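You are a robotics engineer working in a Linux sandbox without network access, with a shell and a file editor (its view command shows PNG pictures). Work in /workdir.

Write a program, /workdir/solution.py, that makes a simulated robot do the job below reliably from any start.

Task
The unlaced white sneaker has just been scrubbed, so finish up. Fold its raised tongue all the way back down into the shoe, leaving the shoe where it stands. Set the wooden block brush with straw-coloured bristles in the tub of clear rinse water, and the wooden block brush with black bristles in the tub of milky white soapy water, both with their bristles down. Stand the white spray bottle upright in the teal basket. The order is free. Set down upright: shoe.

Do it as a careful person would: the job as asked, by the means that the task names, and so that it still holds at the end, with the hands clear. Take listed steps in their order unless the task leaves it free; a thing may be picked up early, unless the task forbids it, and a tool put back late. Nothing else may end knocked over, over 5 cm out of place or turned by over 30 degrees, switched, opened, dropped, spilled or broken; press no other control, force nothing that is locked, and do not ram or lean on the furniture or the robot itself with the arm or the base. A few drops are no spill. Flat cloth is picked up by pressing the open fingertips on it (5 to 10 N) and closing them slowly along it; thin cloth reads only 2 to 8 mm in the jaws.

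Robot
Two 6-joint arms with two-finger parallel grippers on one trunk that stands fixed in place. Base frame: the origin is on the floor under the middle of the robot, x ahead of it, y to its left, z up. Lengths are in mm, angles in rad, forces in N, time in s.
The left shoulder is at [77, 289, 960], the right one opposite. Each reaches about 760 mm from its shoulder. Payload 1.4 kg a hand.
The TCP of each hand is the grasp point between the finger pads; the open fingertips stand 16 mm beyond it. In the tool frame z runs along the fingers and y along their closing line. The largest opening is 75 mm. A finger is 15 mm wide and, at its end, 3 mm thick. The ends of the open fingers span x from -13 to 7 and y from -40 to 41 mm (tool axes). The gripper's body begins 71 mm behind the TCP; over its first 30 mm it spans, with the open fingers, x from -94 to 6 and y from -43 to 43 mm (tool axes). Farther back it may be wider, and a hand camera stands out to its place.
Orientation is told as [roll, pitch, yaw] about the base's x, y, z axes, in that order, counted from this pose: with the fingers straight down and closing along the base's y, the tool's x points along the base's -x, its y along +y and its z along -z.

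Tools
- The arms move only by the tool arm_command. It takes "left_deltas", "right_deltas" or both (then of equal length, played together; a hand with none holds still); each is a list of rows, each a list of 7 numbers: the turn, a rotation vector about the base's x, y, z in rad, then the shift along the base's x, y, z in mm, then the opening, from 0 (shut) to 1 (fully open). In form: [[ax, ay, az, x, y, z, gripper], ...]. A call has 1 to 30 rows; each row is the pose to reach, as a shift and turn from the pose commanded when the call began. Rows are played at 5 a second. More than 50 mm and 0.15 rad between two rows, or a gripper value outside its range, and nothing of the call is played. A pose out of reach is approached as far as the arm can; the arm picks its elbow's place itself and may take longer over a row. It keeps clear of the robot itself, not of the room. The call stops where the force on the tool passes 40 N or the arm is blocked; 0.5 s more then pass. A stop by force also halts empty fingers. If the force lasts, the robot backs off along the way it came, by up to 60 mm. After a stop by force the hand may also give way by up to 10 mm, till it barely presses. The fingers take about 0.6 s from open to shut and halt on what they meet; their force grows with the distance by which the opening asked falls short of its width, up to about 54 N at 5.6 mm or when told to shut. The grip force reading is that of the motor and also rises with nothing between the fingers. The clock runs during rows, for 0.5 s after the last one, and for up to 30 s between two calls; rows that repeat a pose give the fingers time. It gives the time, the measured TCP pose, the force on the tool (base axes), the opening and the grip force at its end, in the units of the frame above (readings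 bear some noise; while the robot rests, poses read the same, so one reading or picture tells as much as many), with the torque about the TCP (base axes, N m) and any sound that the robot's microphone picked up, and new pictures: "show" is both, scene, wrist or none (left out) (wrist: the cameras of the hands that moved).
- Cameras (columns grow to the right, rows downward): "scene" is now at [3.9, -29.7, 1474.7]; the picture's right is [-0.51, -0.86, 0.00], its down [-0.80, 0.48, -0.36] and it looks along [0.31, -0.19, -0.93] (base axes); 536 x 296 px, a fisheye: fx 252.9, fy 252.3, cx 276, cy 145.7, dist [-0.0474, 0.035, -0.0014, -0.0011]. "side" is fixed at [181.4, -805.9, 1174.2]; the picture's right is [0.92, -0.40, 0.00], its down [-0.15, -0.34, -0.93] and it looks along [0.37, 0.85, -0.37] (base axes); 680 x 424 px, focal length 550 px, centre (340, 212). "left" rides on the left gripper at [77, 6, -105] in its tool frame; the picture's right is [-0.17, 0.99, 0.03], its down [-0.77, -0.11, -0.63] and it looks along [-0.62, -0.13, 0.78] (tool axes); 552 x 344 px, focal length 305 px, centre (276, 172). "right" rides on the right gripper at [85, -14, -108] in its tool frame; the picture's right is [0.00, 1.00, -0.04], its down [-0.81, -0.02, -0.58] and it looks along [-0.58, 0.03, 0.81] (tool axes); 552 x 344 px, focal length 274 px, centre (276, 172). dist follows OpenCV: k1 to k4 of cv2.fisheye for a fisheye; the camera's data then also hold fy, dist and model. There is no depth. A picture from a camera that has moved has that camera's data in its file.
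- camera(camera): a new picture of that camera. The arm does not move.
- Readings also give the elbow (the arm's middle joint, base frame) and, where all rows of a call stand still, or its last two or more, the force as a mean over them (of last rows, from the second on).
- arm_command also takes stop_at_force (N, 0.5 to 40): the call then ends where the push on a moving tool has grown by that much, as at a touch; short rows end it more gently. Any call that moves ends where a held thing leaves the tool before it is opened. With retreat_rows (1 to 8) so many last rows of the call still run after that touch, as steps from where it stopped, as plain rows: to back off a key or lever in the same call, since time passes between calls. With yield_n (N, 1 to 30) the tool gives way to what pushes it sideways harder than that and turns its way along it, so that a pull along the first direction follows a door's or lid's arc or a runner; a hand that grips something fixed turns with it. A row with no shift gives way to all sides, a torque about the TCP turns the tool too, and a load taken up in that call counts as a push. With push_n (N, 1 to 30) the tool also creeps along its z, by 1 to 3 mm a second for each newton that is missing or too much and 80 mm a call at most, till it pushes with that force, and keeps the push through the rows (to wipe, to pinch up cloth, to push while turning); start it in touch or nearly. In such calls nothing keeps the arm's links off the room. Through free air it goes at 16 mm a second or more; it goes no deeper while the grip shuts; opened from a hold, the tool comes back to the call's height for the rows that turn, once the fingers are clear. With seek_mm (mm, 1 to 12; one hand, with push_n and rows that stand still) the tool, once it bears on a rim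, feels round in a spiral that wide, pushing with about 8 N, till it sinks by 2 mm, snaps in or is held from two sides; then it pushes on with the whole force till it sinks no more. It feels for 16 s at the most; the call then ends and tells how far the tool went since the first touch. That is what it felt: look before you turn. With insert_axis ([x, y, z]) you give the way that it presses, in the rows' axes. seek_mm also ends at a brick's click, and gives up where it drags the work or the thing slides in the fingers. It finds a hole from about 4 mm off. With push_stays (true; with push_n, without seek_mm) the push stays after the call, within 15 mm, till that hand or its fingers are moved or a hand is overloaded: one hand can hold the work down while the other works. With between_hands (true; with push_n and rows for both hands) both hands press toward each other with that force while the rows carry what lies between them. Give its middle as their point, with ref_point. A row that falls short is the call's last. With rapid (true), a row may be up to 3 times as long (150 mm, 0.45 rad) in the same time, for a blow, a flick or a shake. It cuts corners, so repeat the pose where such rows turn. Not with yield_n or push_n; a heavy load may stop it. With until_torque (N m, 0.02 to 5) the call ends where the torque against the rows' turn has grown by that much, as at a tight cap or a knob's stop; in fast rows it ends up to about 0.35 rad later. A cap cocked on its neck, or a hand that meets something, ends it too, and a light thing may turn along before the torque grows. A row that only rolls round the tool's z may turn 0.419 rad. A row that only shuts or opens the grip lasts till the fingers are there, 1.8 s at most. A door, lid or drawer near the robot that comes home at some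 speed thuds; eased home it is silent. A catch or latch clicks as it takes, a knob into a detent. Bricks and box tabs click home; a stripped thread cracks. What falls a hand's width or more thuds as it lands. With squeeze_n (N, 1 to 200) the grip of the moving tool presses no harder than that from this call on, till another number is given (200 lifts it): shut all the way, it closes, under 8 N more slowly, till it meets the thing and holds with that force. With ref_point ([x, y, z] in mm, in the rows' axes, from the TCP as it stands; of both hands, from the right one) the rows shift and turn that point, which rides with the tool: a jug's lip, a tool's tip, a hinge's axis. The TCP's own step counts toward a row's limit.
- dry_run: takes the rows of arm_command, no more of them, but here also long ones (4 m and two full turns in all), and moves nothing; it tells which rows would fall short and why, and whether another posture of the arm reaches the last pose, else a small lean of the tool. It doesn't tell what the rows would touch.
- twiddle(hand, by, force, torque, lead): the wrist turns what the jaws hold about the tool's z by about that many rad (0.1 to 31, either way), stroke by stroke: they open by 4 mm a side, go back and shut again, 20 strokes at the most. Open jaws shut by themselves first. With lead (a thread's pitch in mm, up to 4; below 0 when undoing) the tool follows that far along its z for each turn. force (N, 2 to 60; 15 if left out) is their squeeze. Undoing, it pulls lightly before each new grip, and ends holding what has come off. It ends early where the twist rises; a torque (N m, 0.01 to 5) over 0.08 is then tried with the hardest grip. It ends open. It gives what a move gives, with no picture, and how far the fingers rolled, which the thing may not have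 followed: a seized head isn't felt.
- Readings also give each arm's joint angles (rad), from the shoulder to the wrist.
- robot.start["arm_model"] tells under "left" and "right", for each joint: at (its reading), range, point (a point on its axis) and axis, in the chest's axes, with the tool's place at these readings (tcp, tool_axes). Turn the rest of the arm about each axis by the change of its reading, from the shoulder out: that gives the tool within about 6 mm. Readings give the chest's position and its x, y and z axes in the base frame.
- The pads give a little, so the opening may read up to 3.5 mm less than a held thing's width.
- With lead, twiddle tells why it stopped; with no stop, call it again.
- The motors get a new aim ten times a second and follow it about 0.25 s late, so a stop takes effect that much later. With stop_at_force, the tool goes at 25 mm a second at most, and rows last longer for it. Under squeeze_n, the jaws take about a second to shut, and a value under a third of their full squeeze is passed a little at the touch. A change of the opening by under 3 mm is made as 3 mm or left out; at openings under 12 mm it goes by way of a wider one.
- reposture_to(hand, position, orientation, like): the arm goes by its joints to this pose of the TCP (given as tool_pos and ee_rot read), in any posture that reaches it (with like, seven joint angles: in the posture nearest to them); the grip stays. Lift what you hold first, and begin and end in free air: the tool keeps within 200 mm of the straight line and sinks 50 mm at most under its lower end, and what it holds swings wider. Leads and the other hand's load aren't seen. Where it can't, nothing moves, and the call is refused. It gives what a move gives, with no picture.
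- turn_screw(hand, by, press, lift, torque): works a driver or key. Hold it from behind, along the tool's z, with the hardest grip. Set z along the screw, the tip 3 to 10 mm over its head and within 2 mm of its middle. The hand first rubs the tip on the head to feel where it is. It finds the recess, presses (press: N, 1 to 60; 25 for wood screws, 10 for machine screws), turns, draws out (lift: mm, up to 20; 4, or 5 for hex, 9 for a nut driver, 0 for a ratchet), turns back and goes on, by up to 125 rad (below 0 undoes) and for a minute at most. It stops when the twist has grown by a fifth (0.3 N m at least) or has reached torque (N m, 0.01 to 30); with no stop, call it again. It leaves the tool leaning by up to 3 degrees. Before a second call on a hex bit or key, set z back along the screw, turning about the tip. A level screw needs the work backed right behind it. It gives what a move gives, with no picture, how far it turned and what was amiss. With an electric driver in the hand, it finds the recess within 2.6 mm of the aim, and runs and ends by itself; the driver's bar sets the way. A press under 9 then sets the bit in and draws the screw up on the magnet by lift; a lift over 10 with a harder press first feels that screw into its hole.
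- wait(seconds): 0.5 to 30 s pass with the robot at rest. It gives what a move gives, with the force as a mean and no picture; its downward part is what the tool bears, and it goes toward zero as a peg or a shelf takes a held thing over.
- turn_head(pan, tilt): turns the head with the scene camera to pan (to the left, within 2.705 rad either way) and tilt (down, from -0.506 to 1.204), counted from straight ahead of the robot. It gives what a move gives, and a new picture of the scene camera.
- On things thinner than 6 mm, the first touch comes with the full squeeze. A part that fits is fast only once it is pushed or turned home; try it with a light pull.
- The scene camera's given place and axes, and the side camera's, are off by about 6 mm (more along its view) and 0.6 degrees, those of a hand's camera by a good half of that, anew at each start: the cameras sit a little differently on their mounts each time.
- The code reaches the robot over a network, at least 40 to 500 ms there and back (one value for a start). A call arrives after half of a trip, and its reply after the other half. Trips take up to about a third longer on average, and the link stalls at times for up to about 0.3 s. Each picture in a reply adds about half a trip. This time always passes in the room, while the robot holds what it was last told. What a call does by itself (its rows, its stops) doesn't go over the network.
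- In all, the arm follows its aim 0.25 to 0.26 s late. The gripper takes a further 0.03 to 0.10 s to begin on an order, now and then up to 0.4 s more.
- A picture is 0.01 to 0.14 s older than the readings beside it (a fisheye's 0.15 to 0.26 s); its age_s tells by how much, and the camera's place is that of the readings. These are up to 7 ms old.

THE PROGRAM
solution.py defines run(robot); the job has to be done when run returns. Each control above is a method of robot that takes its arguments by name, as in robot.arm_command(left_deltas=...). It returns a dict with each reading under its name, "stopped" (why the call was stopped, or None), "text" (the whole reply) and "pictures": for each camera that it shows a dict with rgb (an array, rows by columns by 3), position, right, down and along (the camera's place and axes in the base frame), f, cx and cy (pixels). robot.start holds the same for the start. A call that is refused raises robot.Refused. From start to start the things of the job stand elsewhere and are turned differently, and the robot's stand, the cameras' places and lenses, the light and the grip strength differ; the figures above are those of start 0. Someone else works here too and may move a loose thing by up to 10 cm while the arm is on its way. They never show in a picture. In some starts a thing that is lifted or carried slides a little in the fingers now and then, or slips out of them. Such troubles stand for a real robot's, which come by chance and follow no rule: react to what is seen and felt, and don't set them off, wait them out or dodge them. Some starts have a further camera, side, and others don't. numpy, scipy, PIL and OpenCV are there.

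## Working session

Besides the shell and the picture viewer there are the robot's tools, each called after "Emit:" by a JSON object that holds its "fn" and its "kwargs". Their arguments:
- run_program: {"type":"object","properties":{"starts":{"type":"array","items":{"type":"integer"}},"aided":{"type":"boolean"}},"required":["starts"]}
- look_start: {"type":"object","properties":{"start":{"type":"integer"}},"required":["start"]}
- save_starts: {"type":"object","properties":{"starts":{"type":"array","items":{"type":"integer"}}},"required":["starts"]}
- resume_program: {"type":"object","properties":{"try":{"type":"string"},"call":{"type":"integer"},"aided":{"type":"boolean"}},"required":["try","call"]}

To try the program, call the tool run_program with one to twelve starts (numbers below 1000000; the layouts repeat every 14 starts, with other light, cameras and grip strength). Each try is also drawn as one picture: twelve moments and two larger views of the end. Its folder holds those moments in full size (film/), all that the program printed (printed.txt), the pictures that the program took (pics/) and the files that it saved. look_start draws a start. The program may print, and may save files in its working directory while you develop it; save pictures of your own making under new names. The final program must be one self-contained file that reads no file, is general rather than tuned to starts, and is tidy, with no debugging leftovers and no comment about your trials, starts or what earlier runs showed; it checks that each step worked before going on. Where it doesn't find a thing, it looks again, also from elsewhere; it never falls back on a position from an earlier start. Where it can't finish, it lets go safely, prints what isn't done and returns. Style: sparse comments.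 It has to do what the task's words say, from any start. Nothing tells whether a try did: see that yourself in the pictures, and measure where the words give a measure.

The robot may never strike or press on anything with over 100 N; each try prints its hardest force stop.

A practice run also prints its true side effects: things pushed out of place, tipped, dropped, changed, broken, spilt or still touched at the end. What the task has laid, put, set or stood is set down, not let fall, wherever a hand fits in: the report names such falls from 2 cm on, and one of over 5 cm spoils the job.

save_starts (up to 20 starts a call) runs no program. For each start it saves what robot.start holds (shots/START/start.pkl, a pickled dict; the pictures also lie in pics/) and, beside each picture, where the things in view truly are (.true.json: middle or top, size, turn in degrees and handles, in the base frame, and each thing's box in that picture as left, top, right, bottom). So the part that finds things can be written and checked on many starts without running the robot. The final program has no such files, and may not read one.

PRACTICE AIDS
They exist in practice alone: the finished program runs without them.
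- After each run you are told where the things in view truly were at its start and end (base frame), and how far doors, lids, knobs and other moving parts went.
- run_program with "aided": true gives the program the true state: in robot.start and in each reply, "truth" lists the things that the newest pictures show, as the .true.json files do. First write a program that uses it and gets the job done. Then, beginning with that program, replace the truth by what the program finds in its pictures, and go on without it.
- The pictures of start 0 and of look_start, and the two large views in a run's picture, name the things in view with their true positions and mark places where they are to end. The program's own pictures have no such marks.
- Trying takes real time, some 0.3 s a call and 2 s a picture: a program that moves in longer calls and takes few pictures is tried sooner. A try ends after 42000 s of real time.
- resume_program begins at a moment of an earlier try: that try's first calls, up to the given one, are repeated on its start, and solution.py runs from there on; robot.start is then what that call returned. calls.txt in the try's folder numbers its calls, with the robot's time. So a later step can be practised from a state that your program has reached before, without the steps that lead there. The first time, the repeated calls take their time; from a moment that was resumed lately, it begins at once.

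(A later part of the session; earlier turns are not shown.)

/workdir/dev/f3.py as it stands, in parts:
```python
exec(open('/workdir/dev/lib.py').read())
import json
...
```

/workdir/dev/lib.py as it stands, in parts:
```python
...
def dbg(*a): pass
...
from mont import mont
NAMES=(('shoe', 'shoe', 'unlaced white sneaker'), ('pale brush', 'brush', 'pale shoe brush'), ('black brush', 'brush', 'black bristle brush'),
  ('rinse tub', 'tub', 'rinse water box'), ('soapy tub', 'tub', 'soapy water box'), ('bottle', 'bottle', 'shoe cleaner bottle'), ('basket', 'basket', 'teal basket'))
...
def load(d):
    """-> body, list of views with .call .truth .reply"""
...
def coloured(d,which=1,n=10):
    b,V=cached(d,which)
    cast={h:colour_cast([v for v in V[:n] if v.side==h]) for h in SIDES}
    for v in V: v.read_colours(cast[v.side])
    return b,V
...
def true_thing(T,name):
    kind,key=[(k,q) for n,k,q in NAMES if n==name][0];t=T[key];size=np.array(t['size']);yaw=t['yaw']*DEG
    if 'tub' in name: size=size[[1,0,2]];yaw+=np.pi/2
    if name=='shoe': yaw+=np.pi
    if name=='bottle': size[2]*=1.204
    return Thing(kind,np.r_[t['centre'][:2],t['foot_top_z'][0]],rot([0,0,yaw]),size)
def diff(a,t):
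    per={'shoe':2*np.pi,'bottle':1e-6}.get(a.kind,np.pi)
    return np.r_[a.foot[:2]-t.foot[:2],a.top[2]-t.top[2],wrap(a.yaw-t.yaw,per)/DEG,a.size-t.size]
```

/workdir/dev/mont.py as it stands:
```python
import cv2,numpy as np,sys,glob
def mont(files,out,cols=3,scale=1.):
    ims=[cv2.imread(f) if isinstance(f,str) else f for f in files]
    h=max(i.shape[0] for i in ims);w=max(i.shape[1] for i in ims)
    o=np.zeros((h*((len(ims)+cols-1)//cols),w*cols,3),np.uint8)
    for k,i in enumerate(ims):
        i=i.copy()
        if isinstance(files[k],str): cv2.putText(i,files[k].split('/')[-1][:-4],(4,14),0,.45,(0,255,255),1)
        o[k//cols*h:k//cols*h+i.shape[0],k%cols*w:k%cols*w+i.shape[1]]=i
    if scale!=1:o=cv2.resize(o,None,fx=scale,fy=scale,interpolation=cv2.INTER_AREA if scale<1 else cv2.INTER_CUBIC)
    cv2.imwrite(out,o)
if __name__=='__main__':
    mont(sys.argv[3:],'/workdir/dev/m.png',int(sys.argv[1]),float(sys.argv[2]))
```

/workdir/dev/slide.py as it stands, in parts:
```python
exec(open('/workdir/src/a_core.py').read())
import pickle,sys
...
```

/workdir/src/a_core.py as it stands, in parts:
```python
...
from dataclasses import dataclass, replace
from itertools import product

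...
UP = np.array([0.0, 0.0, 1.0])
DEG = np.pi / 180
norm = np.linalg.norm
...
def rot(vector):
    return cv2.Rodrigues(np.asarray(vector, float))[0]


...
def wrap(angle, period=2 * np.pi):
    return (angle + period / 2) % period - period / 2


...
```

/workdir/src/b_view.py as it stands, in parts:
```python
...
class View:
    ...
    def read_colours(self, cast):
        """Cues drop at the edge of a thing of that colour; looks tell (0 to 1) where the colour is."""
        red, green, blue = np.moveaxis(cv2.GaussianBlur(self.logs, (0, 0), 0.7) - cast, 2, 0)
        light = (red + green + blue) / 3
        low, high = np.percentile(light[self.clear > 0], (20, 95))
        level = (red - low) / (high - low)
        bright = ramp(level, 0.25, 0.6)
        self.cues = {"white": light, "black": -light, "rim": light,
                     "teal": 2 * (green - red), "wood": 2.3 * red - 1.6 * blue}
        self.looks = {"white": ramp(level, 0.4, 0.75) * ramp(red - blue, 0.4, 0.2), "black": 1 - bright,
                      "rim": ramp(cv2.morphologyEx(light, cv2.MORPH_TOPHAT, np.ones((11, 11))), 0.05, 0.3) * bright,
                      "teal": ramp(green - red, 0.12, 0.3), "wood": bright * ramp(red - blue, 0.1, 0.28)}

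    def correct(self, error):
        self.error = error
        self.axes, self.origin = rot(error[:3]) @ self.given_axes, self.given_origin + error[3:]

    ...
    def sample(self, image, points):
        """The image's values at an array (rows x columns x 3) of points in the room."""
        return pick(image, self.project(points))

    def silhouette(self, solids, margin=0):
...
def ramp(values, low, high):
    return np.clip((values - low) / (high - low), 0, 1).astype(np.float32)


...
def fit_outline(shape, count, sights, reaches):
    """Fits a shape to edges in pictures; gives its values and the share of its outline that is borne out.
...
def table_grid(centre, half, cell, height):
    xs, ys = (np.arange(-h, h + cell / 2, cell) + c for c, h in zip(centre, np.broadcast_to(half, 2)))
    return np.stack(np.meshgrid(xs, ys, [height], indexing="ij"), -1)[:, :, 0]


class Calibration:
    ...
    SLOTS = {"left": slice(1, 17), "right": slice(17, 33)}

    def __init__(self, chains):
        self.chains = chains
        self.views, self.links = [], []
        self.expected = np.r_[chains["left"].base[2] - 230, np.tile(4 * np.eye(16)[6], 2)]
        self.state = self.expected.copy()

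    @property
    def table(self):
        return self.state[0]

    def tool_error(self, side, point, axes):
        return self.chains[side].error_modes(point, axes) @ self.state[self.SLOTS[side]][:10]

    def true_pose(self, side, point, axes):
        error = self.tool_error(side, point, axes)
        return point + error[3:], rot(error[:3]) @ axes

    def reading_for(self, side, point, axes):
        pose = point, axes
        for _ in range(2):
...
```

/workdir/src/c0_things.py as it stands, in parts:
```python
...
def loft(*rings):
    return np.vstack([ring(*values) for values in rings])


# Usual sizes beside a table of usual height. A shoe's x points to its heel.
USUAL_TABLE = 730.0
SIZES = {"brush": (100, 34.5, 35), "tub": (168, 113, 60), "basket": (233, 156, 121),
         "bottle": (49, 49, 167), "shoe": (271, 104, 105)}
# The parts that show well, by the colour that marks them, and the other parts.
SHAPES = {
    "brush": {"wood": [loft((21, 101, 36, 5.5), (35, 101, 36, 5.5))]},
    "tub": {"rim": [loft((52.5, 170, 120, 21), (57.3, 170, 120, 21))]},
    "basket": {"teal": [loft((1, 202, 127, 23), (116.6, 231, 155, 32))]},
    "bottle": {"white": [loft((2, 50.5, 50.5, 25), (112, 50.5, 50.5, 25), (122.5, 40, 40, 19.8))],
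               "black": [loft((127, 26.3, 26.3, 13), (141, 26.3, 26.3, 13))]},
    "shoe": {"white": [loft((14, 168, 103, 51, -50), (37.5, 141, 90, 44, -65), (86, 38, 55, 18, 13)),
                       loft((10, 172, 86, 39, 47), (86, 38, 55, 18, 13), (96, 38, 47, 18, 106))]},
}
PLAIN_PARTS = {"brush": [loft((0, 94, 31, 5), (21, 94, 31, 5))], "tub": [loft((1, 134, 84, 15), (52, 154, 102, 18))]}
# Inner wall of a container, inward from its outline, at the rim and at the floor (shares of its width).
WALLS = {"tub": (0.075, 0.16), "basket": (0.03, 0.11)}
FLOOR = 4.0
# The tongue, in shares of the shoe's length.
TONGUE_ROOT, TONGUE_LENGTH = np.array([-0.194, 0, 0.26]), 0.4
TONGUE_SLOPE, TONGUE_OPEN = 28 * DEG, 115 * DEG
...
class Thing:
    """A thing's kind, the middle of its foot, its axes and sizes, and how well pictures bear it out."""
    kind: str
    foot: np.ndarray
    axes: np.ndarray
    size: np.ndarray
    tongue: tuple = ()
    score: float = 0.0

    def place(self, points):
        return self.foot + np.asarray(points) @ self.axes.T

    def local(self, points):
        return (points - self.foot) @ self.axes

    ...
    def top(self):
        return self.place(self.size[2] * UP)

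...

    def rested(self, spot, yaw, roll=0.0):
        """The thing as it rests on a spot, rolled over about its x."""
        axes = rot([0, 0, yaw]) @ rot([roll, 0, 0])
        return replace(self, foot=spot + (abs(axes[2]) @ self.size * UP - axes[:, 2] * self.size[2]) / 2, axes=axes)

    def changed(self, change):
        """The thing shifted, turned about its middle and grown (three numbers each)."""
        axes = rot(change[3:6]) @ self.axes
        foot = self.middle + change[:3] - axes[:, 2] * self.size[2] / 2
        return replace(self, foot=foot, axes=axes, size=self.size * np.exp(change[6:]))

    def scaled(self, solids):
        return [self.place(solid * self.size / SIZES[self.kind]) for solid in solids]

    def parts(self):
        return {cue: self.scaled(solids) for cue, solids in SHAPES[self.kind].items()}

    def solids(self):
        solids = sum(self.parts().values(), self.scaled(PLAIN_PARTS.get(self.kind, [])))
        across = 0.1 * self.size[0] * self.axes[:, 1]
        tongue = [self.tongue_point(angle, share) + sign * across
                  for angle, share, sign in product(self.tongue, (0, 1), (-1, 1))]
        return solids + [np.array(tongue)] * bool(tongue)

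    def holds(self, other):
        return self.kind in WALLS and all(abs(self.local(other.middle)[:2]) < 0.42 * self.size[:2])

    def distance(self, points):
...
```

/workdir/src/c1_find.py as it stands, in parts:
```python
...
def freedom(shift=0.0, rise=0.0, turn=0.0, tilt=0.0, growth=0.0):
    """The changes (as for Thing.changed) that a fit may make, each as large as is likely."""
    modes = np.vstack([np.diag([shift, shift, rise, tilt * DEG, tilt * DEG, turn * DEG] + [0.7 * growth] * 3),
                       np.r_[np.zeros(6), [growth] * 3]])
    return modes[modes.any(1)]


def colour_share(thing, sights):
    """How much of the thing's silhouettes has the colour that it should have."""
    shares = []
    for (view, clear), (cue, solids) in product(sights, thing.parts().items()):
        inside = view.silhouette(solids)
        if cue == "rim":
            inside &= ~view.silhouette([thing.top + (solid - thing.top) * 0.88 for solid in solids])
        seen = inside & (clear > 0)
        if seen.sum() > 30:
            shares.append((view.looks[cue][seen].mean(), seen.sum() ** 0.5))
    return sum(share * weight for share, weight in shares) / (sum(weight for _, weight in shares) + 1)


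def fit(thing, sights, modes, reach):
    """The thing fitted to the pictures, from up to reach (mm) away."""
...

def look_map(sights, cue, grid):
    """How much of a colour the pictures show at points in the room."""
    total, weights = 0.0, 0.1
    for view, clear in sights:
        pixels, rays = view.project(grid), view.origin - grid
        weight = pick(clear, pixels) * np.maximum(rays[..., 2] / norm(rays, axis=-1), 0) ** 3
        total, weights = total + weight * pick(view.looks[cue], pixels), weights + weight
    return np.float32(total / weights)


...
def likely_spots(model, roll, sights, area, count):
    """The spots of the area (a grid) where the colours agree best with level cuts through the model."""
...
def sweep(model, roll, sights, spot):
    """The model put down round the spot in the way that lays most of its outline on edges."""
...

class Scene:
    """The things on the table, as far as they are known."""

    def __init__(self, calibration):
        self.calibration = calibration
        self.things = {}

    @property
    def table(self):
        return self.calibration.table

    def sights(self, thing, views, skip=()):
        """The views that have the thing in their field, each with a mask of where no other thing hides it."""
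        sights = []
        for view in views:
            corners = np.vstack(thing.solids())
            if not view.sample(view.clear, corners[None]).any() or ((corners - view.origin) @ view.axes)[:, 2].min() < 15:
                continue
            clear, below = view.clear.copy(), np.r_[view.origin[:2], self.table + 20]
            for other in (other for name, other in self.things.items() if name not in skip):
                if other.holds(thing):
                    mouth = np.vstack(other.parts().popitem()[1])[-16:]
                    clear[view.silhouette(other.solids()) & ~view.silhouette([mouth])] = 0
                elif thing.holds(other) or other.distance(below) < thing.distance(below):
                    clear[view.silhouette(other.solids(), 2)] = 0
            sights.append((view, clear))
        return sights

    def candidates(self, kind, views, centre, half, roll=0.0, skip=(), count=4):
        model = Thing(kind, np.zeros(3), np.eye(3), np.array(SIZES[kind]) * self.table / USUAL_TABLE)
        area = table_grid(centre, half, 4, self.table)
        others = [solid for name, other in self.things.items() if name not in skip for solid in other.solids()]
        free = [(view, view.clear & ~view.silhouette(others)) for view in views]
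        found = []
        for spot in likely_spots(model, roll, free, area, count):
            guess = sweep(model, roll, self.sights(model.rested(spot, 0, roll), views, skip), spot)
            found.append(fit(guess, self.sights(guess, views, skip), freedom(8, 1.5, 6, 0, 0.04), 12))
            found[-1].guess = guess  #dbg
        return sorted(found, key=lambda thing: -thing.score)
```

View /workdir/dev/m.png

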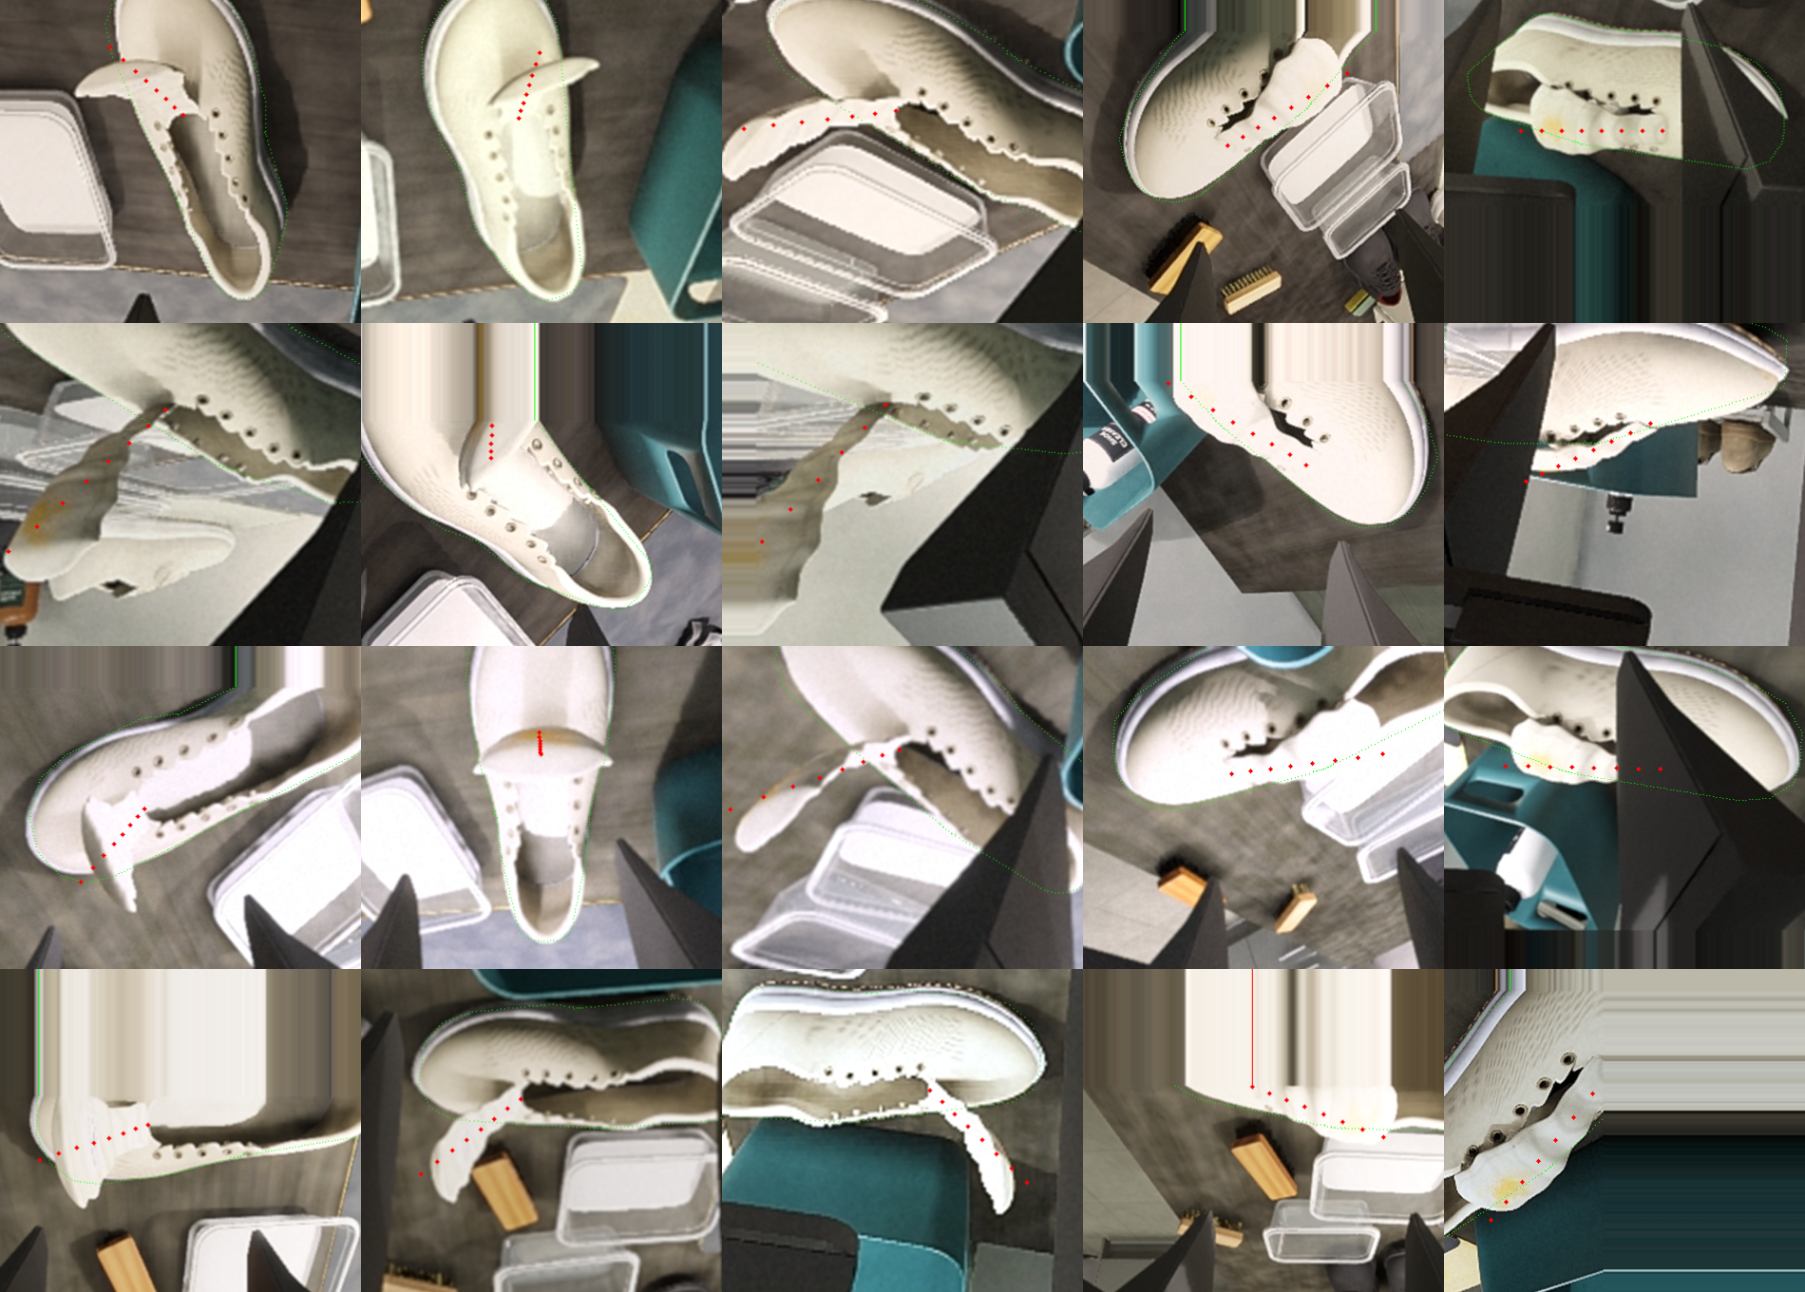

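```bash
cd /workdir && python3 - <<'EOF'
s=open('/workdir/src/c0_things.py').read()
a=s.index('# Usual sizes');b=s.index('# Inner wall')
s=s[:a]+'''# Usual sizes beside a table of usual height. A shoe's x points to its heel.
USUAL_TABLE = 730.0
SIZES = {"straw brush": (102, 34, 35.8), "black brush": (99, 35.4, 34.4), "rinse tub": (167, 110, 62),
         "soapy tub": (170, 118, 58.6), "basket": (233, 156, 121), "bottle": (49, 49, 167), "shoe": (271, 104, 105)}
# The parts that show well, as convex solids by the colour that marks them.
SHAPES = {
    "straw brush": {"wood": [loft((20.5, 103, 36, 5.5), (35.8, 103, 36, 5.5))]},
    "black brush": {"wood": [loft((21.8, 99.6, 36.6, 5.5), (34.4, 99.6, 36.6, 5.5))]},
    "rinse tub": {"grey": [loft((13, 128, 88, 17), (14, 128, 88, 17))],
                  "rim": [loft((55.5, 171, 119, 21), (58.5, 171, 119, 21))]},
    "soapy tub": {"white": [loft((16, 144.5, 101.5, 20), (17, 144.5, 101.5, 20))],
                  "rim": [loft((53, 173, 125.7, 21), (55, 173, 125.7, 21))]},
    "basket": {"teal": [loft((1, 202, 127, 23), (116.6, 231, 155, 32))]},
    "bottle": {"white": [loft((2, 50, 50, 24.8), (112, 50, 50, 24.8), (122.5, 40, 40, 19.8))],
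               "dark": [loft((127, 26.3, 26.3, 13), (141, 26.3, 26.3, 13))]},
    "shoe": {"white": [loft((14, 168, 103, 51, -50), (37.5, 141, 90, 44, -65), (86, 38, 55, 18, 13)),
                       loft((10, 172, 86, 39, 47), (86, 38, 55, 18, 13), (96, 38, 47, 18, 106))]},
}
BRISTLES, TUB_WALLS = loft((1, 94, 31, 5), (21, 94, 31, 5)), loft((1, 134, 84, 15), (52, 154, 102, 18))
'''+s[b:]
s=s.replace('''"""A thing's kind, the middle''','''"""A thing's name, the middle''').replace("    kind: str\n","    name: str\n")
s=s.replace('''    @property
    def middle(self):''','''    @property
    def kind(self):
        return self.name.split()[-1]

    @property
    def middle(self):''')
s=s.replace("SIZES[self.kind]","SIZES[self.name]").replace("SHAPES[self.kind]","SHAPES[self.name]")
s=s.replace("self.scaled(PLAIN_PARTS.get(self.kind, []))",'self.scaled({"brush": [BRISTLES], "tub": [TUB_WALLS]}.get(self.kind, []))')
open('/workdir/src/c0_things.py','w').write(s)
s=open('/workdir/src/b_view.py').read()
a=s.index('        self.cues = {"white"');b=s.index('    def correct')
s=s[:a]+'''        thin = cv2.morphologyEx(light, cv2.MORPH_TOPHAT, np.ones((11, 11)))
        self.cues = {"white": light, "grey": light, "rim": light, "dark": -light,
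                     "teal": 2 * (green - red), "wood": 2.3 * red - 1.6 * blue}
        self.looks = {"white": ramp(level, 0.4, 0.75) * ramp(red - blue, 0.4, 0.2),
                      "grey": ramp(level, 0.1, 0.3) * ramp(red - blue, 0.2, 0.1),
                      "rim": ramp(thin, 0.05, 0.3) * bright, "dark": 1 - bright,
                      "teal": ramp(green - red, 0.12, 0.3), "wood": bright * ramp(red - blue, 0.1, 0.28)}

'''+s[b:]
s=s.replace('"black"','"dark"')
open('/workdir/src/b_view.py','w').write(s)
s=open('/workdir/src/c1_find.py').read().replace('"black"','"dark"')
s=s.replace("def candidates(self, kind,","def candidates(self, name,").replace("Thing(kind, np.zeros(3), np.eye(3), np.array(SIZES[kind])","Thing(name, np.zeros(3), np.eye(3), np.array(SIZES[name])")
open('/workdir/src/c1_find.py','w').write(s)
s=open('/workdir/dev/lib.py').read().replace("'pale brush'","'straw brush'").replace("return Thing(kind,","return Thing(name,")
open('/workdir/dev/lib.py','w').write(s)
EOF
cat > dev/f5.py <<'EOF'
exec(open('/workdir/dev/lib.py').read())
np.set_printoptions(precision=2)
cv2.setNumThreads(1)
def meas(t,sights):
    R=[]
    for v,c in sights:
        wood=v.silhouette(t.parts()['wood']);br=v.silhouette(t.scaled([BRISTLES]))&~v.silhouette(t.parts()['wood'],2)&(c>0)
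        ar=v.silhouette(t.solids(),22)&~v.silhouette(t.solids(),8)&(c>0)
        if br.sum()<25 or (wood&(c>0)).sum()<30: continue
        L,W=v.cues['white'],v.cues['wood'];wood&=c>0
        R.append((br.sum()**.5,L[br].mean()-np.median(L[ar]),W[br].mean()-np.median(W[ar]),np.percentile(W[br],75)-np.median(W[ar]),np.median((W-.7*L)[wood])-np.median((W-.7*L)[ar])))
    if not R: return np.zeros(5)
    R=np.array(R);return np.r_[len(R),R[:,0]@R[:,1:]/R[:,0].sum()]
for d in sorted(glob.glob('runs/00[567]*')):
    b,V=coloured(d,0);S=Scene(b.calibration);o=[]
    for n,_,_ in NAMES:
        t=true_thing(V[9].truth,n);t.foot[2]=S.table
        S.things[n]=fit(t,S.sights(t,V,[n]),freedom(8,1.5,6,0,.02),12)
    for n in('straw brush','black brush'): o.append(meas(S.things[n],S.sights(S.things[n],V,[n])))
    sh=[]
    for n in('rinse tub','soapy tub'):
        t=S.things[n];D={}
        for v,c in S.sights(t,V,[n]):
            m=v.silhouette(list(t.parts().values())[0])&(c>0);ar=v.silhouette(t.solids(),30)&~v.silhouette(t.solids(),8)&(c>0)
            if m.sum()>200: D[v]=(np.median(v.cues['white'][m]),np.percentile(v.cues['white'][ar],25))
        sh.append(D)
    print(d[-2:],*o,np.array([np.median([a-b for a,b in D.values()]) for D in sh]),np.array([sh[1][v][0]-sh[0][v][0] for v in sh[0] if v in sh[1]]).min().round(2),np.array([S.things[n].info for n in('rinse tub','soapy tub')]).ravel())
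EOF
python3 dev/f5.py
```

```text
t1 [ 5.   -0.5  -0.06  0.11  0.35] [ 8.   -1.09 -0.73 -0.61  1.  ] [0.93 1.09] 0.18 [0.74 0.87 0.72 0.78]
t0 [ 3.   -0.59 -0.18 -0.02  0.44] [ 7.   -1.11 -0.89 -0.67  1.22] [0.89 1.06] 0.11 [0.72 0.89 0.76 0.78]
t2 [ 4.   -0.94 -0.15  0.02  0.08] [ 7.   -1.2  -0.81 -0.68  0.8 ] [0.81 0.99] 0.14 [0.55 0.84 0.62 0.74]
t3 [ 1.   -0.38 -0.12 -0.03  0.27] [ 5.   -1.25 -0.73 -0.6   0.9 ] [0.59 1.12] 0.07 [0.63 0.84 0.8  0.78]
t4 [ 5.   -0.27  0.25  0.45  0.19] [ 9.   -1.08 -0.69 -0.56  0.82] [0.88 0.95] 0.15 [0.71 0.88 0.74 0.77]
t5 [ 2.   -0.75 -0.27 -0.16  0.59] [ 6.   -0.96 -0.74 -0.51  1.35] [0.68 1.15] 0.23 [0.68 0.89 0.77 0.79]
t6 [ 7.   -0.32  0.13  0.34  0.44] [ 8.   -1.34 -1.08 -0.86  1.06] [0.81 1.24] 0.23 [0.71 0.85 0.79 0.79]
10 [ 2.   -0.67 -0.34 -0.26  0.36] [ 8.   -0.95 -0.63 -0.49  0.78] [0.89 0.77] 0.25 [0.7  0.91 0.79 0.78]
11 [ 2.   -0.55 -0.17 -0.04  0.31] [ 7.   -1.4  -0.99 -0.82  1.06] [0.67 1.07] 0.13 [0.52 0.8  0.77 0.77]
12 [ 3.   -0.49 -0.19 -0.05  0.21] [ 7.   -1.12 -0.8  -0.65  0.72] [0.89 0.91] 0.17 [0.72 0.9  0.71 0.76]
13 [10.   -0.52  0.    0.22  0.07] [ 6.   -1.05 -0.85 -0.58  1.12] [0.93 0.95] 0.2 [0.63 0.87 0.72 0.76]
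t7 [ 6.   -0.64 -0.08  0.17  0.34] [ 4.   -1.09 -0.83 -0.65  0.98] [0.79 0.69] 0.12 [0.55 0.84 0.58 0.73]
t8 [ 2.   -0.49 -0.24 -0.07  0.23] [ 3.   -1.33 -0.9  -0.71  1.12] [0.68 1.31] 0.18 [0.58 0.87 0.78 0.78]
t9 [ 3.   -0.94 -0.3  -0.14  0.32] [ 7.   -1.5  -0.81 -0.69  0.95] [0.7  0.89] 0.17 [0.56 0.86 0.64 0.72]
```

```bash
cd /workdir && cat > dev/f6.py <<'EOF'
exec(open('/workdir/dev/lib.py').read())
np.set_printoptions(precision=2)
cv2.setNumThreads(1)
A=[]
for d in sorted(glob.glob('runs/00[567]*')):
    b,V=coloured(d,0);S=Scene(b.calibration);o=[]
    for n,_,_ in NAMES:
        t=true_thing(V[9].truth,n);t.foot[2]=S.table
        S.things[n]=fit(t,S.sights(t,V,[n]),freedom(8,1.5,6,0,.02),12)
    for n in('rinse tub','soapy tub'):
        t=S.things[n];R=[]
        for v,c in S.sights(t,V,[n]):
            m=v.silhouette(list(t.parts().values())[0])&(c>0);whole=v.silhouette(t.solids())&(c>0);ar=v.silhouette(t.solids(),25)&(c>0)
            m2=m&v.silhouette(t.parts()['rim'])
            if m2.sum()<100: continue
            L,W=v.cues['white'],v.cues['wood'];r=[m2.sum()**.5]
            for X in(L,W):
                lo,hi=np.percentile(X[ar&~whole],30),np.percentile(X[whole&~m],93)
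                r+=[np.median(X[m2])-hi,(np.median(X[m2])-lo)/(hi-lo),np.median(X[m2])-np.median(X[whole&~m])]
            R.append(r)
        R=np.array(R);o.append(R[:,0]@R[:,1:]/R[:,0].sum())
    A.append(o)
A=np.array(A)
print(A[:,0].min(0),A[:,0].max(0));print(A[:,1].min(0),A[:,1].max(0));D=A[:,1]-A[:,0];print(D.min(0),D.mean(0)/D.std(0))
EOF
python3 dev/f6.py
```

```text
[-0.32  0.7   0.19 -0.28  0.39 -0.03] [-0.06  0.93  0.3  -0.06  0.87  0.17]
[ 0.01  1.02  0.21 -0.03  0.95  0.1 ] [0.16 1.18 0.54 0.08 1.24 0.33]
[0.12 0.14 0.02 0.06 0.16 0.02] [3.77 4.35 2.05 3.45 3.99 2.17]
```

```bash
cd /workdir && python3 - <<'EOF'
s=open('/workdir/src/c1_find.py').read()
a=s.index('def colour_share');b=s.index('def look_map')
s=s[:a]+'''def pooled(readings):
    """The mean of values that were each read from a region (a mask) of a picture."""
    weights = [region.sum() ** 0.5 for _, region in readings]
    return sum(value * weight for (value, _), weight in zip(readings, weights)) / (sum(weights) + 1)


def colour_share(thing, sights):
    """How much of the thing's silhouettes has the colour that it should have."""
    readings = []
    for (view, clear), (cue, solids) in product(sights, thing.parts().items()):
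        region = view.silhouette(solids) & (clear > 0)
        if cue != "rim" and region.any():
            readings.append((view.looks[cue][region].mean(), region))
    return pooled(readings)


def paleness(thing, sights):
    """About 1 for straw-coloured bristles and for water as white as its tub, -1 for black and for clear."""
    readings, parts = [], list(thing.parts().values())
    for view, clear in sights:
        whole = view.silhouette(thing.solids()) & (clear > 0)
        around = view.silhouette(thing.solids(), 24) & ~view.silhouette(thing.solids(), 6) & (clear > 0)
        rest = whole & ~view.silhouette(parts[0], 2)
        if min(rest.sum(), around.sum()) < 25:
            continue
        if thing.kind == "brush":
            warmth = view.cues["wood"][rest].mean() - np.median(view.cues["wood"][around])
            readings.append(((warmth + 0.48) / 0.4, rest))
            continue
        water, light = whole & view.silhouette(parts[0]) & view.silhouette(parts[1]), view.cues["white"]
        if water.sum() > 100:
            table, rim = np.percentile(light[around], 30), np.percentile(light[rest], 93)
            readings.append(((np.median(light[water]) - rim + 0.02) / (0.12 * max(rim - table, 0.3)), water))
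    return pooled(readings)


def fit(thing, sights, modes, reach):
    """The thing fitted to the pictures, from up to reach (mm) away."""
    values, support = fit_outline(lambda v: thing.changed(v @ modes).parts(), len(modes), sights,
                                  np.geomspace(reach, 4 if thing.kind == "shoe" else 2.5, 6))
    thing = thing.changed(values @ modes)
    return replace(thing, score=support * colour_share(thing, sights) ** 0.5)


'''+s[b:]
a=s.index('class Scene')
s=s[:a]+'''class Scene:
    """The things on the table as far as they are known, each with the views that show it there."""

    LEAST_SCORE = 0.4
    PALE = {"straw brush": 1, "black brush": -1, "soapy tub": 1, "rinse tub": -1}

    def __init__(self, calibration):
        self.calibration = calibration
        self.things, self.views = {}, {}

    @property
    def table(self):
        return self.calibration.table

    def others(self, thing):
        return [other for other in self.things.values() if other.name != thing.name]

    def holder(self, thing):
        return next((other for other in self.others(thing) if other.holds(thing)), None)

    def grounded(self, thing):
        ground = self.table + FLOOR * bool(self.holder(thing))
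        return replace(thing, foot=thing.foot + (ground - thing.lowest) * UP)

    def sights(self, thing, views):
        """The views that show the thing, best first, each with a mask of where nothing hides it."""
        ranked, corners = [], np.vstack(thing.solids())
        for view in views:
            if ((corners - view.origin) @ view.axes)[:, 2].min() < 15:
                continue
            clear, below = view.clear.copy(), np.r_[view.origin[:2], thing.middle[2]]
            for other in self.others(thing):
                if other.holds(thing):
                    mouth = other.parts().popitem()[1][0][-16:]
                    clear[view.silhouette(other.solids()) & ~view.silhouette([mouth])] = 0
                elif thing.holds(other) or other.distance(below) < thing.distance(below):
                    clear[view.silhouette(other.solids(), 2)] = 0
            share = view.sample(clear, corners[None]).mean()
            if share > 0.1:
                ranked.append((share / norm(thing.middle - view.origin), view, clear))
        return [entry[1:] for entry in sorted(ranked, key=lambda entry: -entry[0])]

    def candidates(self, name, views, area, rolls):
        """The believable fits of a thing in an area."""
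        known = self.things.get(name)
        model = known or Thing(name, np.zeros(3), np.eye(3), np.array(SIZES[name]) * self.table / USUAL_TABLE)
        masks = [solid for other in self.others(model) for solid in other.solids()
                 if other.kind not in WALLS or SHAPES[other.name].keys() & SHAPES[name].keys()]
        free = [(view, view.clear & ~view.silhouette(masks)) for view in views]
        found = []
        for roll in rolls:
            fits = []
            for spot in likely_spots(model, roll, free, area, 5):
                if any(thing.score > 0.55 and thing.covers(spot) for thing in fits):
                    continue
                guess = sweep(model, roll, self.sights(model.rested(spot, 0, roll), views)[:5], spot)
                sights = self.sights(guess, views)
                thing = fit(self.grounded(guess), sights, freedom(8, 1.5, 6, 5 * bool(roll), 0.04 * (not known)), 12)
                if name in self.PALE:
                    thing.score *= 1 + 0.15 * np.tanh(self.PALE[name] * paleness(thing, sights))
                fits.append(thing)
            dbg('  fits', name, roll, *['%.2f@%d,%d' % (t.score, *t.middle[:2]) for t in fits])
            found += [thing for thing in fits if thing.score > self.LEAST_SCORE
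                      and not any(thing.clashes(other) for other in self.others(thing))]
        return found

    def find(self, names, views, centre, half, rolls=(0.0,)):
        """Seeks the things round a centre, all at once; tells whether all were found."""
        area = table_grid(centre[:2], half, 4, self.table)
        options = [self.candidates(name, views, area, rolls) + [None] for name in names]
        choices = [[thing for thing in choice if thing] for choice in product(*options)]
        best = max((choice for choice in choices if not any(a.clashes(b) for a, b in combinations(choice, 2))),
                   key=lambda choice: sum(thing.score for thing in choice))
        for thing in best:
            self.things[thing.name], self.views[thing.name] = thing, list(views)
        return len(best) == len(names)

    def confirm(self, name, view, leeway=6.0):
        """Tells whether a new view shows the thing where it should be, and if so refines its place."""
        thing = self.grounded(self.things[name])
        tilt = 3 * (thing.tilt > 0)
        seen = fit(thing, self.sights(thing, [view]), freedom(leeway, 0.5, leeway / 2, tilt), 1.5 * leeway)
        dbg('  confirm', name, seen.score, seen.middle - thing.middle, wrap(seen.yaw - thing.yaw) / DEG)
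        if seen.score < self.LEAST_SCORE or norm(seen.middle - thing.middle) > leeway:
            return False
        self.views[name].append(view)
        sights = self.sights(thing, self.views[name])
        self.things[name] = fit(seen, sights, freedom(4, 1.5, 3, tilt, 0.01 * (len(sights) > 3)), 5)
        return True


'''
open('/workdir/src/c1_find.py','w').write(s)
s=open('/workdir/src/a_core.py').read().replace("from itertools import product","from itertools import combinations, product")
open('/workdir/src/a_core.py','w').write(s)
s=open('/workdir/src/c0_things.py').read()
s=s.replace('''    def rested(self, spot, yaw, roll=0.0):
        """The thing as it rests on a spot, rolled over about its x."""
        axes = rot([0, 0, yaw]) @ rot([roll, 0, 0])
        return replace(self, foot=spot + (abs(axes[2]) @ self.size * UP - axes[:, 2] * self.size[2]) / 2, axes=axes)
''','''    @property
    def lowest(self):
        x, y, z = abs(self.axes[2]) * self.size / 2
        return self.middle[2] - z - (np.hypot(x, y) if self.kind == "bottle" else x + y)

    def rested(self, spot, yaw, roll=0.0):
        """The thing as it rests on a spot, rolled over about its x."""
        turned = replace(self, axes=rot([0, 0, yaw]) @ rot([roll, 0, 0]))
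        return replace(turned, foot=self.foot + spot - np.r_[turned.middle[:2], turned.lowest])
''')
s=s.replace('''    def holds(self, other):
        return self.kind in WALLS and all(abs(self.local(other.middle)[:2]) < 0.42 * self.size[:2])
''','''    def covers(self, point):
        return all(abs(self.local(np.r_[point[:2], self.middle[2]]) / self.size - UP / 2) < 0.5)

    def holds(self, other):
        return (self.kind in WALLS and other.kind in ("brush", "bottle") and self.covers(other.middle)
                and other.lowest < self.top[2])

    def clashes(self, other):
        return (self.covers(other.middle) or other.covers(self.middle)) and not (self.holds(other) or other.holds(self))
''')
open('/workdir/src/c0_things.py','w').write(s)
EOF
cat > dev/f1.py <<'EOF'
exec(open('/workdir/dev/lib.py').read())
cv2.setNumThreads(1)
def job(d):
    global dbg
    log=[];dbg=lambda *a:log.append(a)
    b,V=coloured(d,0);S=Scene(b.calibration);out=d[-3:];t0=time.time()
    for names in(['basket'],['shoe'],['rinse tub','soapy tub'],['bottle'],['straw brush','black brush']):
        S.find(names,V,(510,0),(320,560))
        if 'shoe' in S.things: S.things['shoe'].tongue=(90*DEG,115*DEG)
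        for n in names:
            t=true_thing(V[-1].truth,n)
            if n not in S.things: out+=' | %s MISSING %s %s'%(n,t.foot,[l[3:] for l in log if l[1]==n]);continue
            e=diff(S.things[n],t)
            fl=[float(x[:4]) for l in log if l[1]==n for x in l[3:] if norm(np.array(eval(x[5:]))-t.foot[:2])>.6*t.size[0]]
            out+=' | %s %.2f/%.2f %.0f %.0f'%(n[:2],S.things[n].score,max(fl+[0]),norm(e[:2]),abs(e[4:]).max())
    return out+' %.0fs'%(time.time()-t0)
from multiprocessing import Pool
for o in Pool(2).imap(job,sys.argv[1:]): print(o)
EOF
export OMP_NUM_THREADS=1 OPENBLAS_NUM_THREADS=1; time python3 dev/f1.py runs/00[567]*
```

```text
rt1 | ba 0.74/0.00 7 2 | sh 0.59/0.31 3 3 | ri 0.72/0.26 6 6 | so 0.83/0.49 5 1 | bo 0.62/0.21 3 1 | st 0.86/0.75 2 2 | bl 0.92/0.68 3 1 11s
rt0 | ba 0.74/0.00 9 2 | sh 0.59/0.28 7 3 | ri 0.67/0.44 12 15 | so 0.77/0.49 12 9 | bo 0.60/0.31 6 2 | st 0.83/0.75 7 1 | bl 0.95/0.69 5 1 11s
rt2 | ba 0.76/0.00 1 1 | sh 0.54/0.25 3 2 | ri 0.60/0.29 3 2 | so 0.74/0.37 3 1 | bo 0.65/0.19 1 1 | straw brush MISSING [ 514. -273.  780.] [('0.72@463,-195', '0.07@484,385', '0.08@563,557')] | bl 0.92/0.10 1 0 12s
rt3 | ba 0.71/0.14 2 2 | sh 0.52/0.33 3 2 | ri 0.66/0.44 3 5 | so 0.84/0.26 2 1 | bo 0.66/0.25 1 1 | st 0.86/0.74 1 0 | bl 0.91/0.70 1 1 14s
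rt4 | ba 0.76/0.00 1 1 | sh 0.64/0.28 2 1 | ri 0.80/0.41 4 3 | so 0.75/0.50 7 11 | bo 0.62/0.20 1 0 | st 0.88/0.79 3 1 | bl 0.92/0.68 3 1 11s
rt5 | ba 0.75/0.00 4 2 | sh 0.64/0.30 2 2 | ri 0.68/0.48 9 13 | so 0.82/0.42 4 2 | bo 0.61/0.25 4 1 | st 0.88/0.74 3 1 | bl 0.90/0.74 4 1 12s
rt6 | ba 0.76/0.00 2 3 | sh 0.64/0.26 4 1 | ri 0.88/0.36 1 3 | so 0.87/0.48 3 1 | bo 0.58/0.24 2 1 | st 0.85/0.70 2 2 | bl 0.95/0.64 2 1 11s
t10 | ba 0.71/0.00 3 13 | sh 0.60/0.33 2 3 | ri 0.80/0.31 4 3 | so 0.87/0.42 6 1 | bo 0.53/0.24 4 1 | st 0.89/0.73 4 1 | bl 0.94/0.80 4 0 13s
t11 | ba 0.64/0.00 1 3 | sh 0.59/0.25 4 2 | ri 0.60/0.46 4 2 | so 0.70/0.31 6 7 | bo 0.54/0.14 1 1 | st 0.87/0.69 2 1 | bl 0.95/0.61 2 1 12s
t12 | ba 0.77/0.00 8 3 | sh 0.63/0.32 8 3 | ri 0.82/0.43 9 3 | so 0.79/0.50 9 1 | bo 0.63/0.22 6 2 | st 0.89/0.76 7 1 | bl 0.97/0.74 7 0 11s
t13 | ba 0.64/0.00 3 1 | sh 0.59/0.35 3 2 | ri 0.70/0.33 4 3 | so 0.66/0.36 10 11 | bo 0.54/0.17 1 1 | st 0.73/0.74 2 1 | bl 0.93/0.57 2 1 12s
rt7 | ba 0.66/0.00 3 3 | sh 0.56/0.29 3 3 | ri 0.61/0.30 5 3 | so 0.61/0.27 3 1 | bo 0.58/0.16 2 0 | st 0.85/0.76 2 1 | bl 0.96/0.67 2 0 13s
rt8 | ba 0.69/0.00 1 2 | sh 0.58/0.34 2 2 | ri 0.59/0.42 1 2 | so 0.83/0.26 1 2 | bo 0.59/0.20 2 1 | st 0.91/0.75 1 1 | bl 0.97/0.80 2 1 12s
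rt9 | ba 0.59/0.10 5 2 | sh 0.56/0.19 1 3 | ri 0.64/0.52 2 3 | so 0.69/0.29 2 1 | bo 0.54/0.22 2 1 | st 0.83/0.73 1 1 | bl 0.93/0.76 2 1 11s
real	1m26.339s
user	2m46.142s
sys	0m1.039s
```

```bash
cd /workdir && cat > dev/f7.py <<'EOF'
exec(open('/workdir/dev/lib.py').read())
import json
np.set_printoptions(precision=3)
R={}
for d in glob.glob('shots/*'):
    T={}
    for f in glob.glob(d+'/**/*.true.json',recursive=True):
        j=json.load(open(f))
        for t in (j if isinstance(j,list) else j.get('things',[])): T[t['name']]=t
    for n,_,k in NAMES:
        if k in T: t=true_thing(T,n);R.setdefault(n,[]).append(np.log(t.size/t.foot[2]*730))
for n,r in R.items():
    r=np.array(r);m=r.mean(0);r=r-m;print(n,len(r),np.exp(m),'common',r.mean(1).std().round(3),abs(r.mean(1)).max().round(3),'aniso',(r-r.mean(1)[:,None]).std(0))
b,V=coloured('runs/006_start2',0)
t=true_thing(V[9].truth,'straw brush')
ims=[]
for v in V[5:]: ims.append(v.rgb[...,::-1])
for v in V[5:]: ims.append(cv2.cvtColor((v.looks['wood']*255).astype(np.uint8),8))
mont(ims,'dev/m.png',5,.68)
EOF
python3 dev/f7.py
```

```text
shoe 37 [270.86 104.32 105.26] common 0.006 0.014 aniso [0.002 0.001 0.001]
straw brush 40 [101.464  32.842  35.694] common 0.05 0.077 aniso [0.005 0.008 0.008]
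black brush 40 [98.406 35.728 33.802] common 0.047 0.071 aniso [0.005 0.004 0.005]
rinse tub 33 [167.62  108.354  62.747] common 0.048 0.082 aniso [0.002 0.002 0.003]
soapy tub 32 [169.924 117.948  58.566] common 0.044 0.07 aniso [0.002 0.003 0.004]
bottle 40 [ 49.15   49.15  166.763] common 0.007 0.013 aniso [0.002 0.002 0.004]
basket 34 [233.462 156.218 120.989] common 0.019 0.041 aniso [0.016 0.02  0.018]
```

View /workdir/dev/m.png

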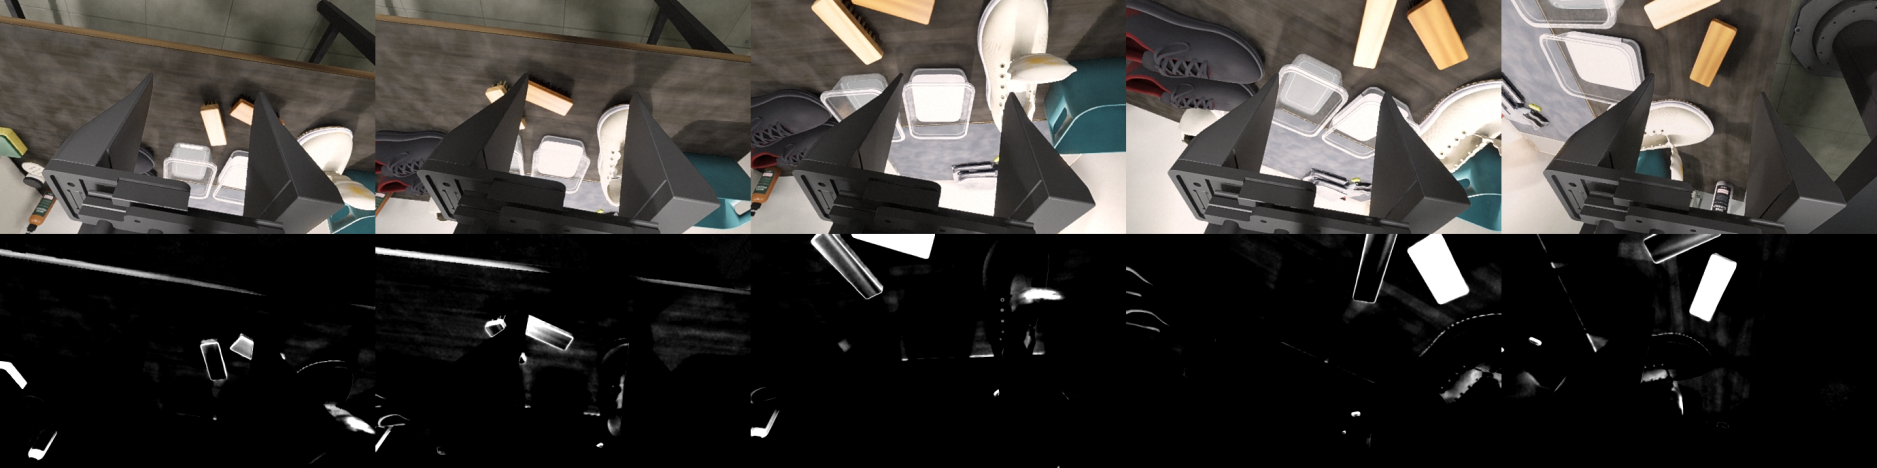

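```bash
cd /workdir && python3 - <<'EOF'
s=open('/workdir/src/b_view.py').read()
s=s.replace('''        light = (red + green + blue) / 3
''','''        burnt = ramp(self.logs[..., 0], np.log(250), np.log(260))
        red = red + burnt * np.maximum(1.7 * green - 0.7 * blue - red, 0)
        light = (red + green + blue) / 3
''').replace('''"wood": bright * ramp(red - blue, 0.1, 0.28)''','''"wood": bright * (0.25 + 0.75 * ramp(red - blue, 0.1, 0.28))''')
open('/workdir/src/b_view.py','w').write(s)
s=open('/workdir/src/c1_find.py').read()
s=s.replace("[0.7 * growth] * 3","[0.3 * growth] * 3")
s=s.replace('''                thing = fit(self.grounded(guess), sights, freedom(8, 1.5, 6, 5 * bool(roll), 0.04 * (not known)), 12)
''','''                modes = freedom(8, 1.5, 6, 5 * bool(roll), 0.03 * (not known))
                thing = max((fit(self.grounded(replace(guess, size=guess.size * scale)), sights, modes, 9)
                             for scale in ([1] if known else [0.95, 1, 1.05])), key=lambda trial: trial.score)
''')
open('/workdir/src/c1_find.py','w').write(s)
s=open('/workdir/src/c0_things.py').read()
s=s.replace('''(102, 34, 35.8), "black brush": (99, 35.4, 34.4), "rinse tub": (167, 110, 62),''','''(101.5, 33.5, 35.7), "black brush": (98.5, 35.7, 34), "rinse tub": (167, 108.5, 62.5),''')
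open('/workdir/src/c0_things.py','w').write(s)
s=open('/workdir/dev/f1.py').read()
s=s.replace("out+=' | %s %.2f/%.2f %.0f %.0f'%(n[:2],S.things[n].score,max(fl+[0]),norm(e[:2]),abs(e[4:]).max())","E[n]=np.r_[e,S.things[n].score*10]")
s=s.replace("t0=time.time()","t0=time.time();E={}").replace("return out+' %.0fs'%(time.time()-t0)","""m=np.median([e[:3] for e in E.values()],0)
    for e in E.values(): e[:3]-=m
    return out+' %.0fs'%(time.time()-t0),E""")
s=s.replace("for o in Pool(2).imap(job,sys.argv[1:]): print(o)","""R=Pool(2).map(job,sys.argv[1:],1);print(*[r[0] for r in R])
for n,_,_ in NAMES:
    e=np.array([r[1][n] for r in R if n in r[1]]);print('%-12s'%n,'mean',e.mean(0),'maxdev',abs(e-e.mean(0)).max(0))""")
open('/workdir/dev/f1.py','w').write(s)
EOF
export OMP_NUM_THREADS=1 OPENBLAS_NUM_THREADS=1; time python3 dev/f1.py runs/00[567]*
```

```text
rt1 13s rt0 12s rt2 12s rt3 15s rt4 12s rt5 13s rt6 12s t10 13s t11 14s t12 13s t13 13s rt7 14s rt8 13s rt9 13s
shoe         mean [ 3.4 -0.2 -0.6 -0.3 -1.2 -1.1 -0.7  5.9] maxdev [2.  2.  1.3 0.9 2.5 1.2 0.8 0.7]
straw brush  mean [-0.1  0.2  0.2  0.2 -0.5  0.3 -0.3  8.7] maxdev [2.  2.4 1.3 0.7 2.3 0.9 1.3 0.9]
black brush  mean [-0.1  0.2  0.3 -0.1  0.1  0.1  0.2  9.4] maxdev [0.7 1.6 1.2 0.7 1.1 0.8 0.7 0.4]
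rinse tub    mean [-1.6 -0.   0.2  0.   1.9  1.4  0.7  7.2] maxdev [4.7 1.  1.2 1.4 8.2 2.5 1.6 1.6]
soapy tub    mean [-1.7 -0.3 -0.4  0.1  1.3  0.5  0.2  7.9] maxdev [3.8 1.8 1.3 0.7 7.  2.1 2.  1.8]
bottle       mean [ 1.   0.3  0.5 -0.  -0.2 -0.2 -0.3  5.9] maxdev [2.7 1.8 2.2 0.  1.  1.  1.7 0.7]
basket       mean [ 0.4  0.2  0.4 -0.3 -1.  -0.9 -0.4  6.9] maxdev [3.9 2.8 1.9 1.1 8.9 6.1 3.5 1.2]
real	1m34.655s
user	3m0.879s
sys	0m0.889s
```

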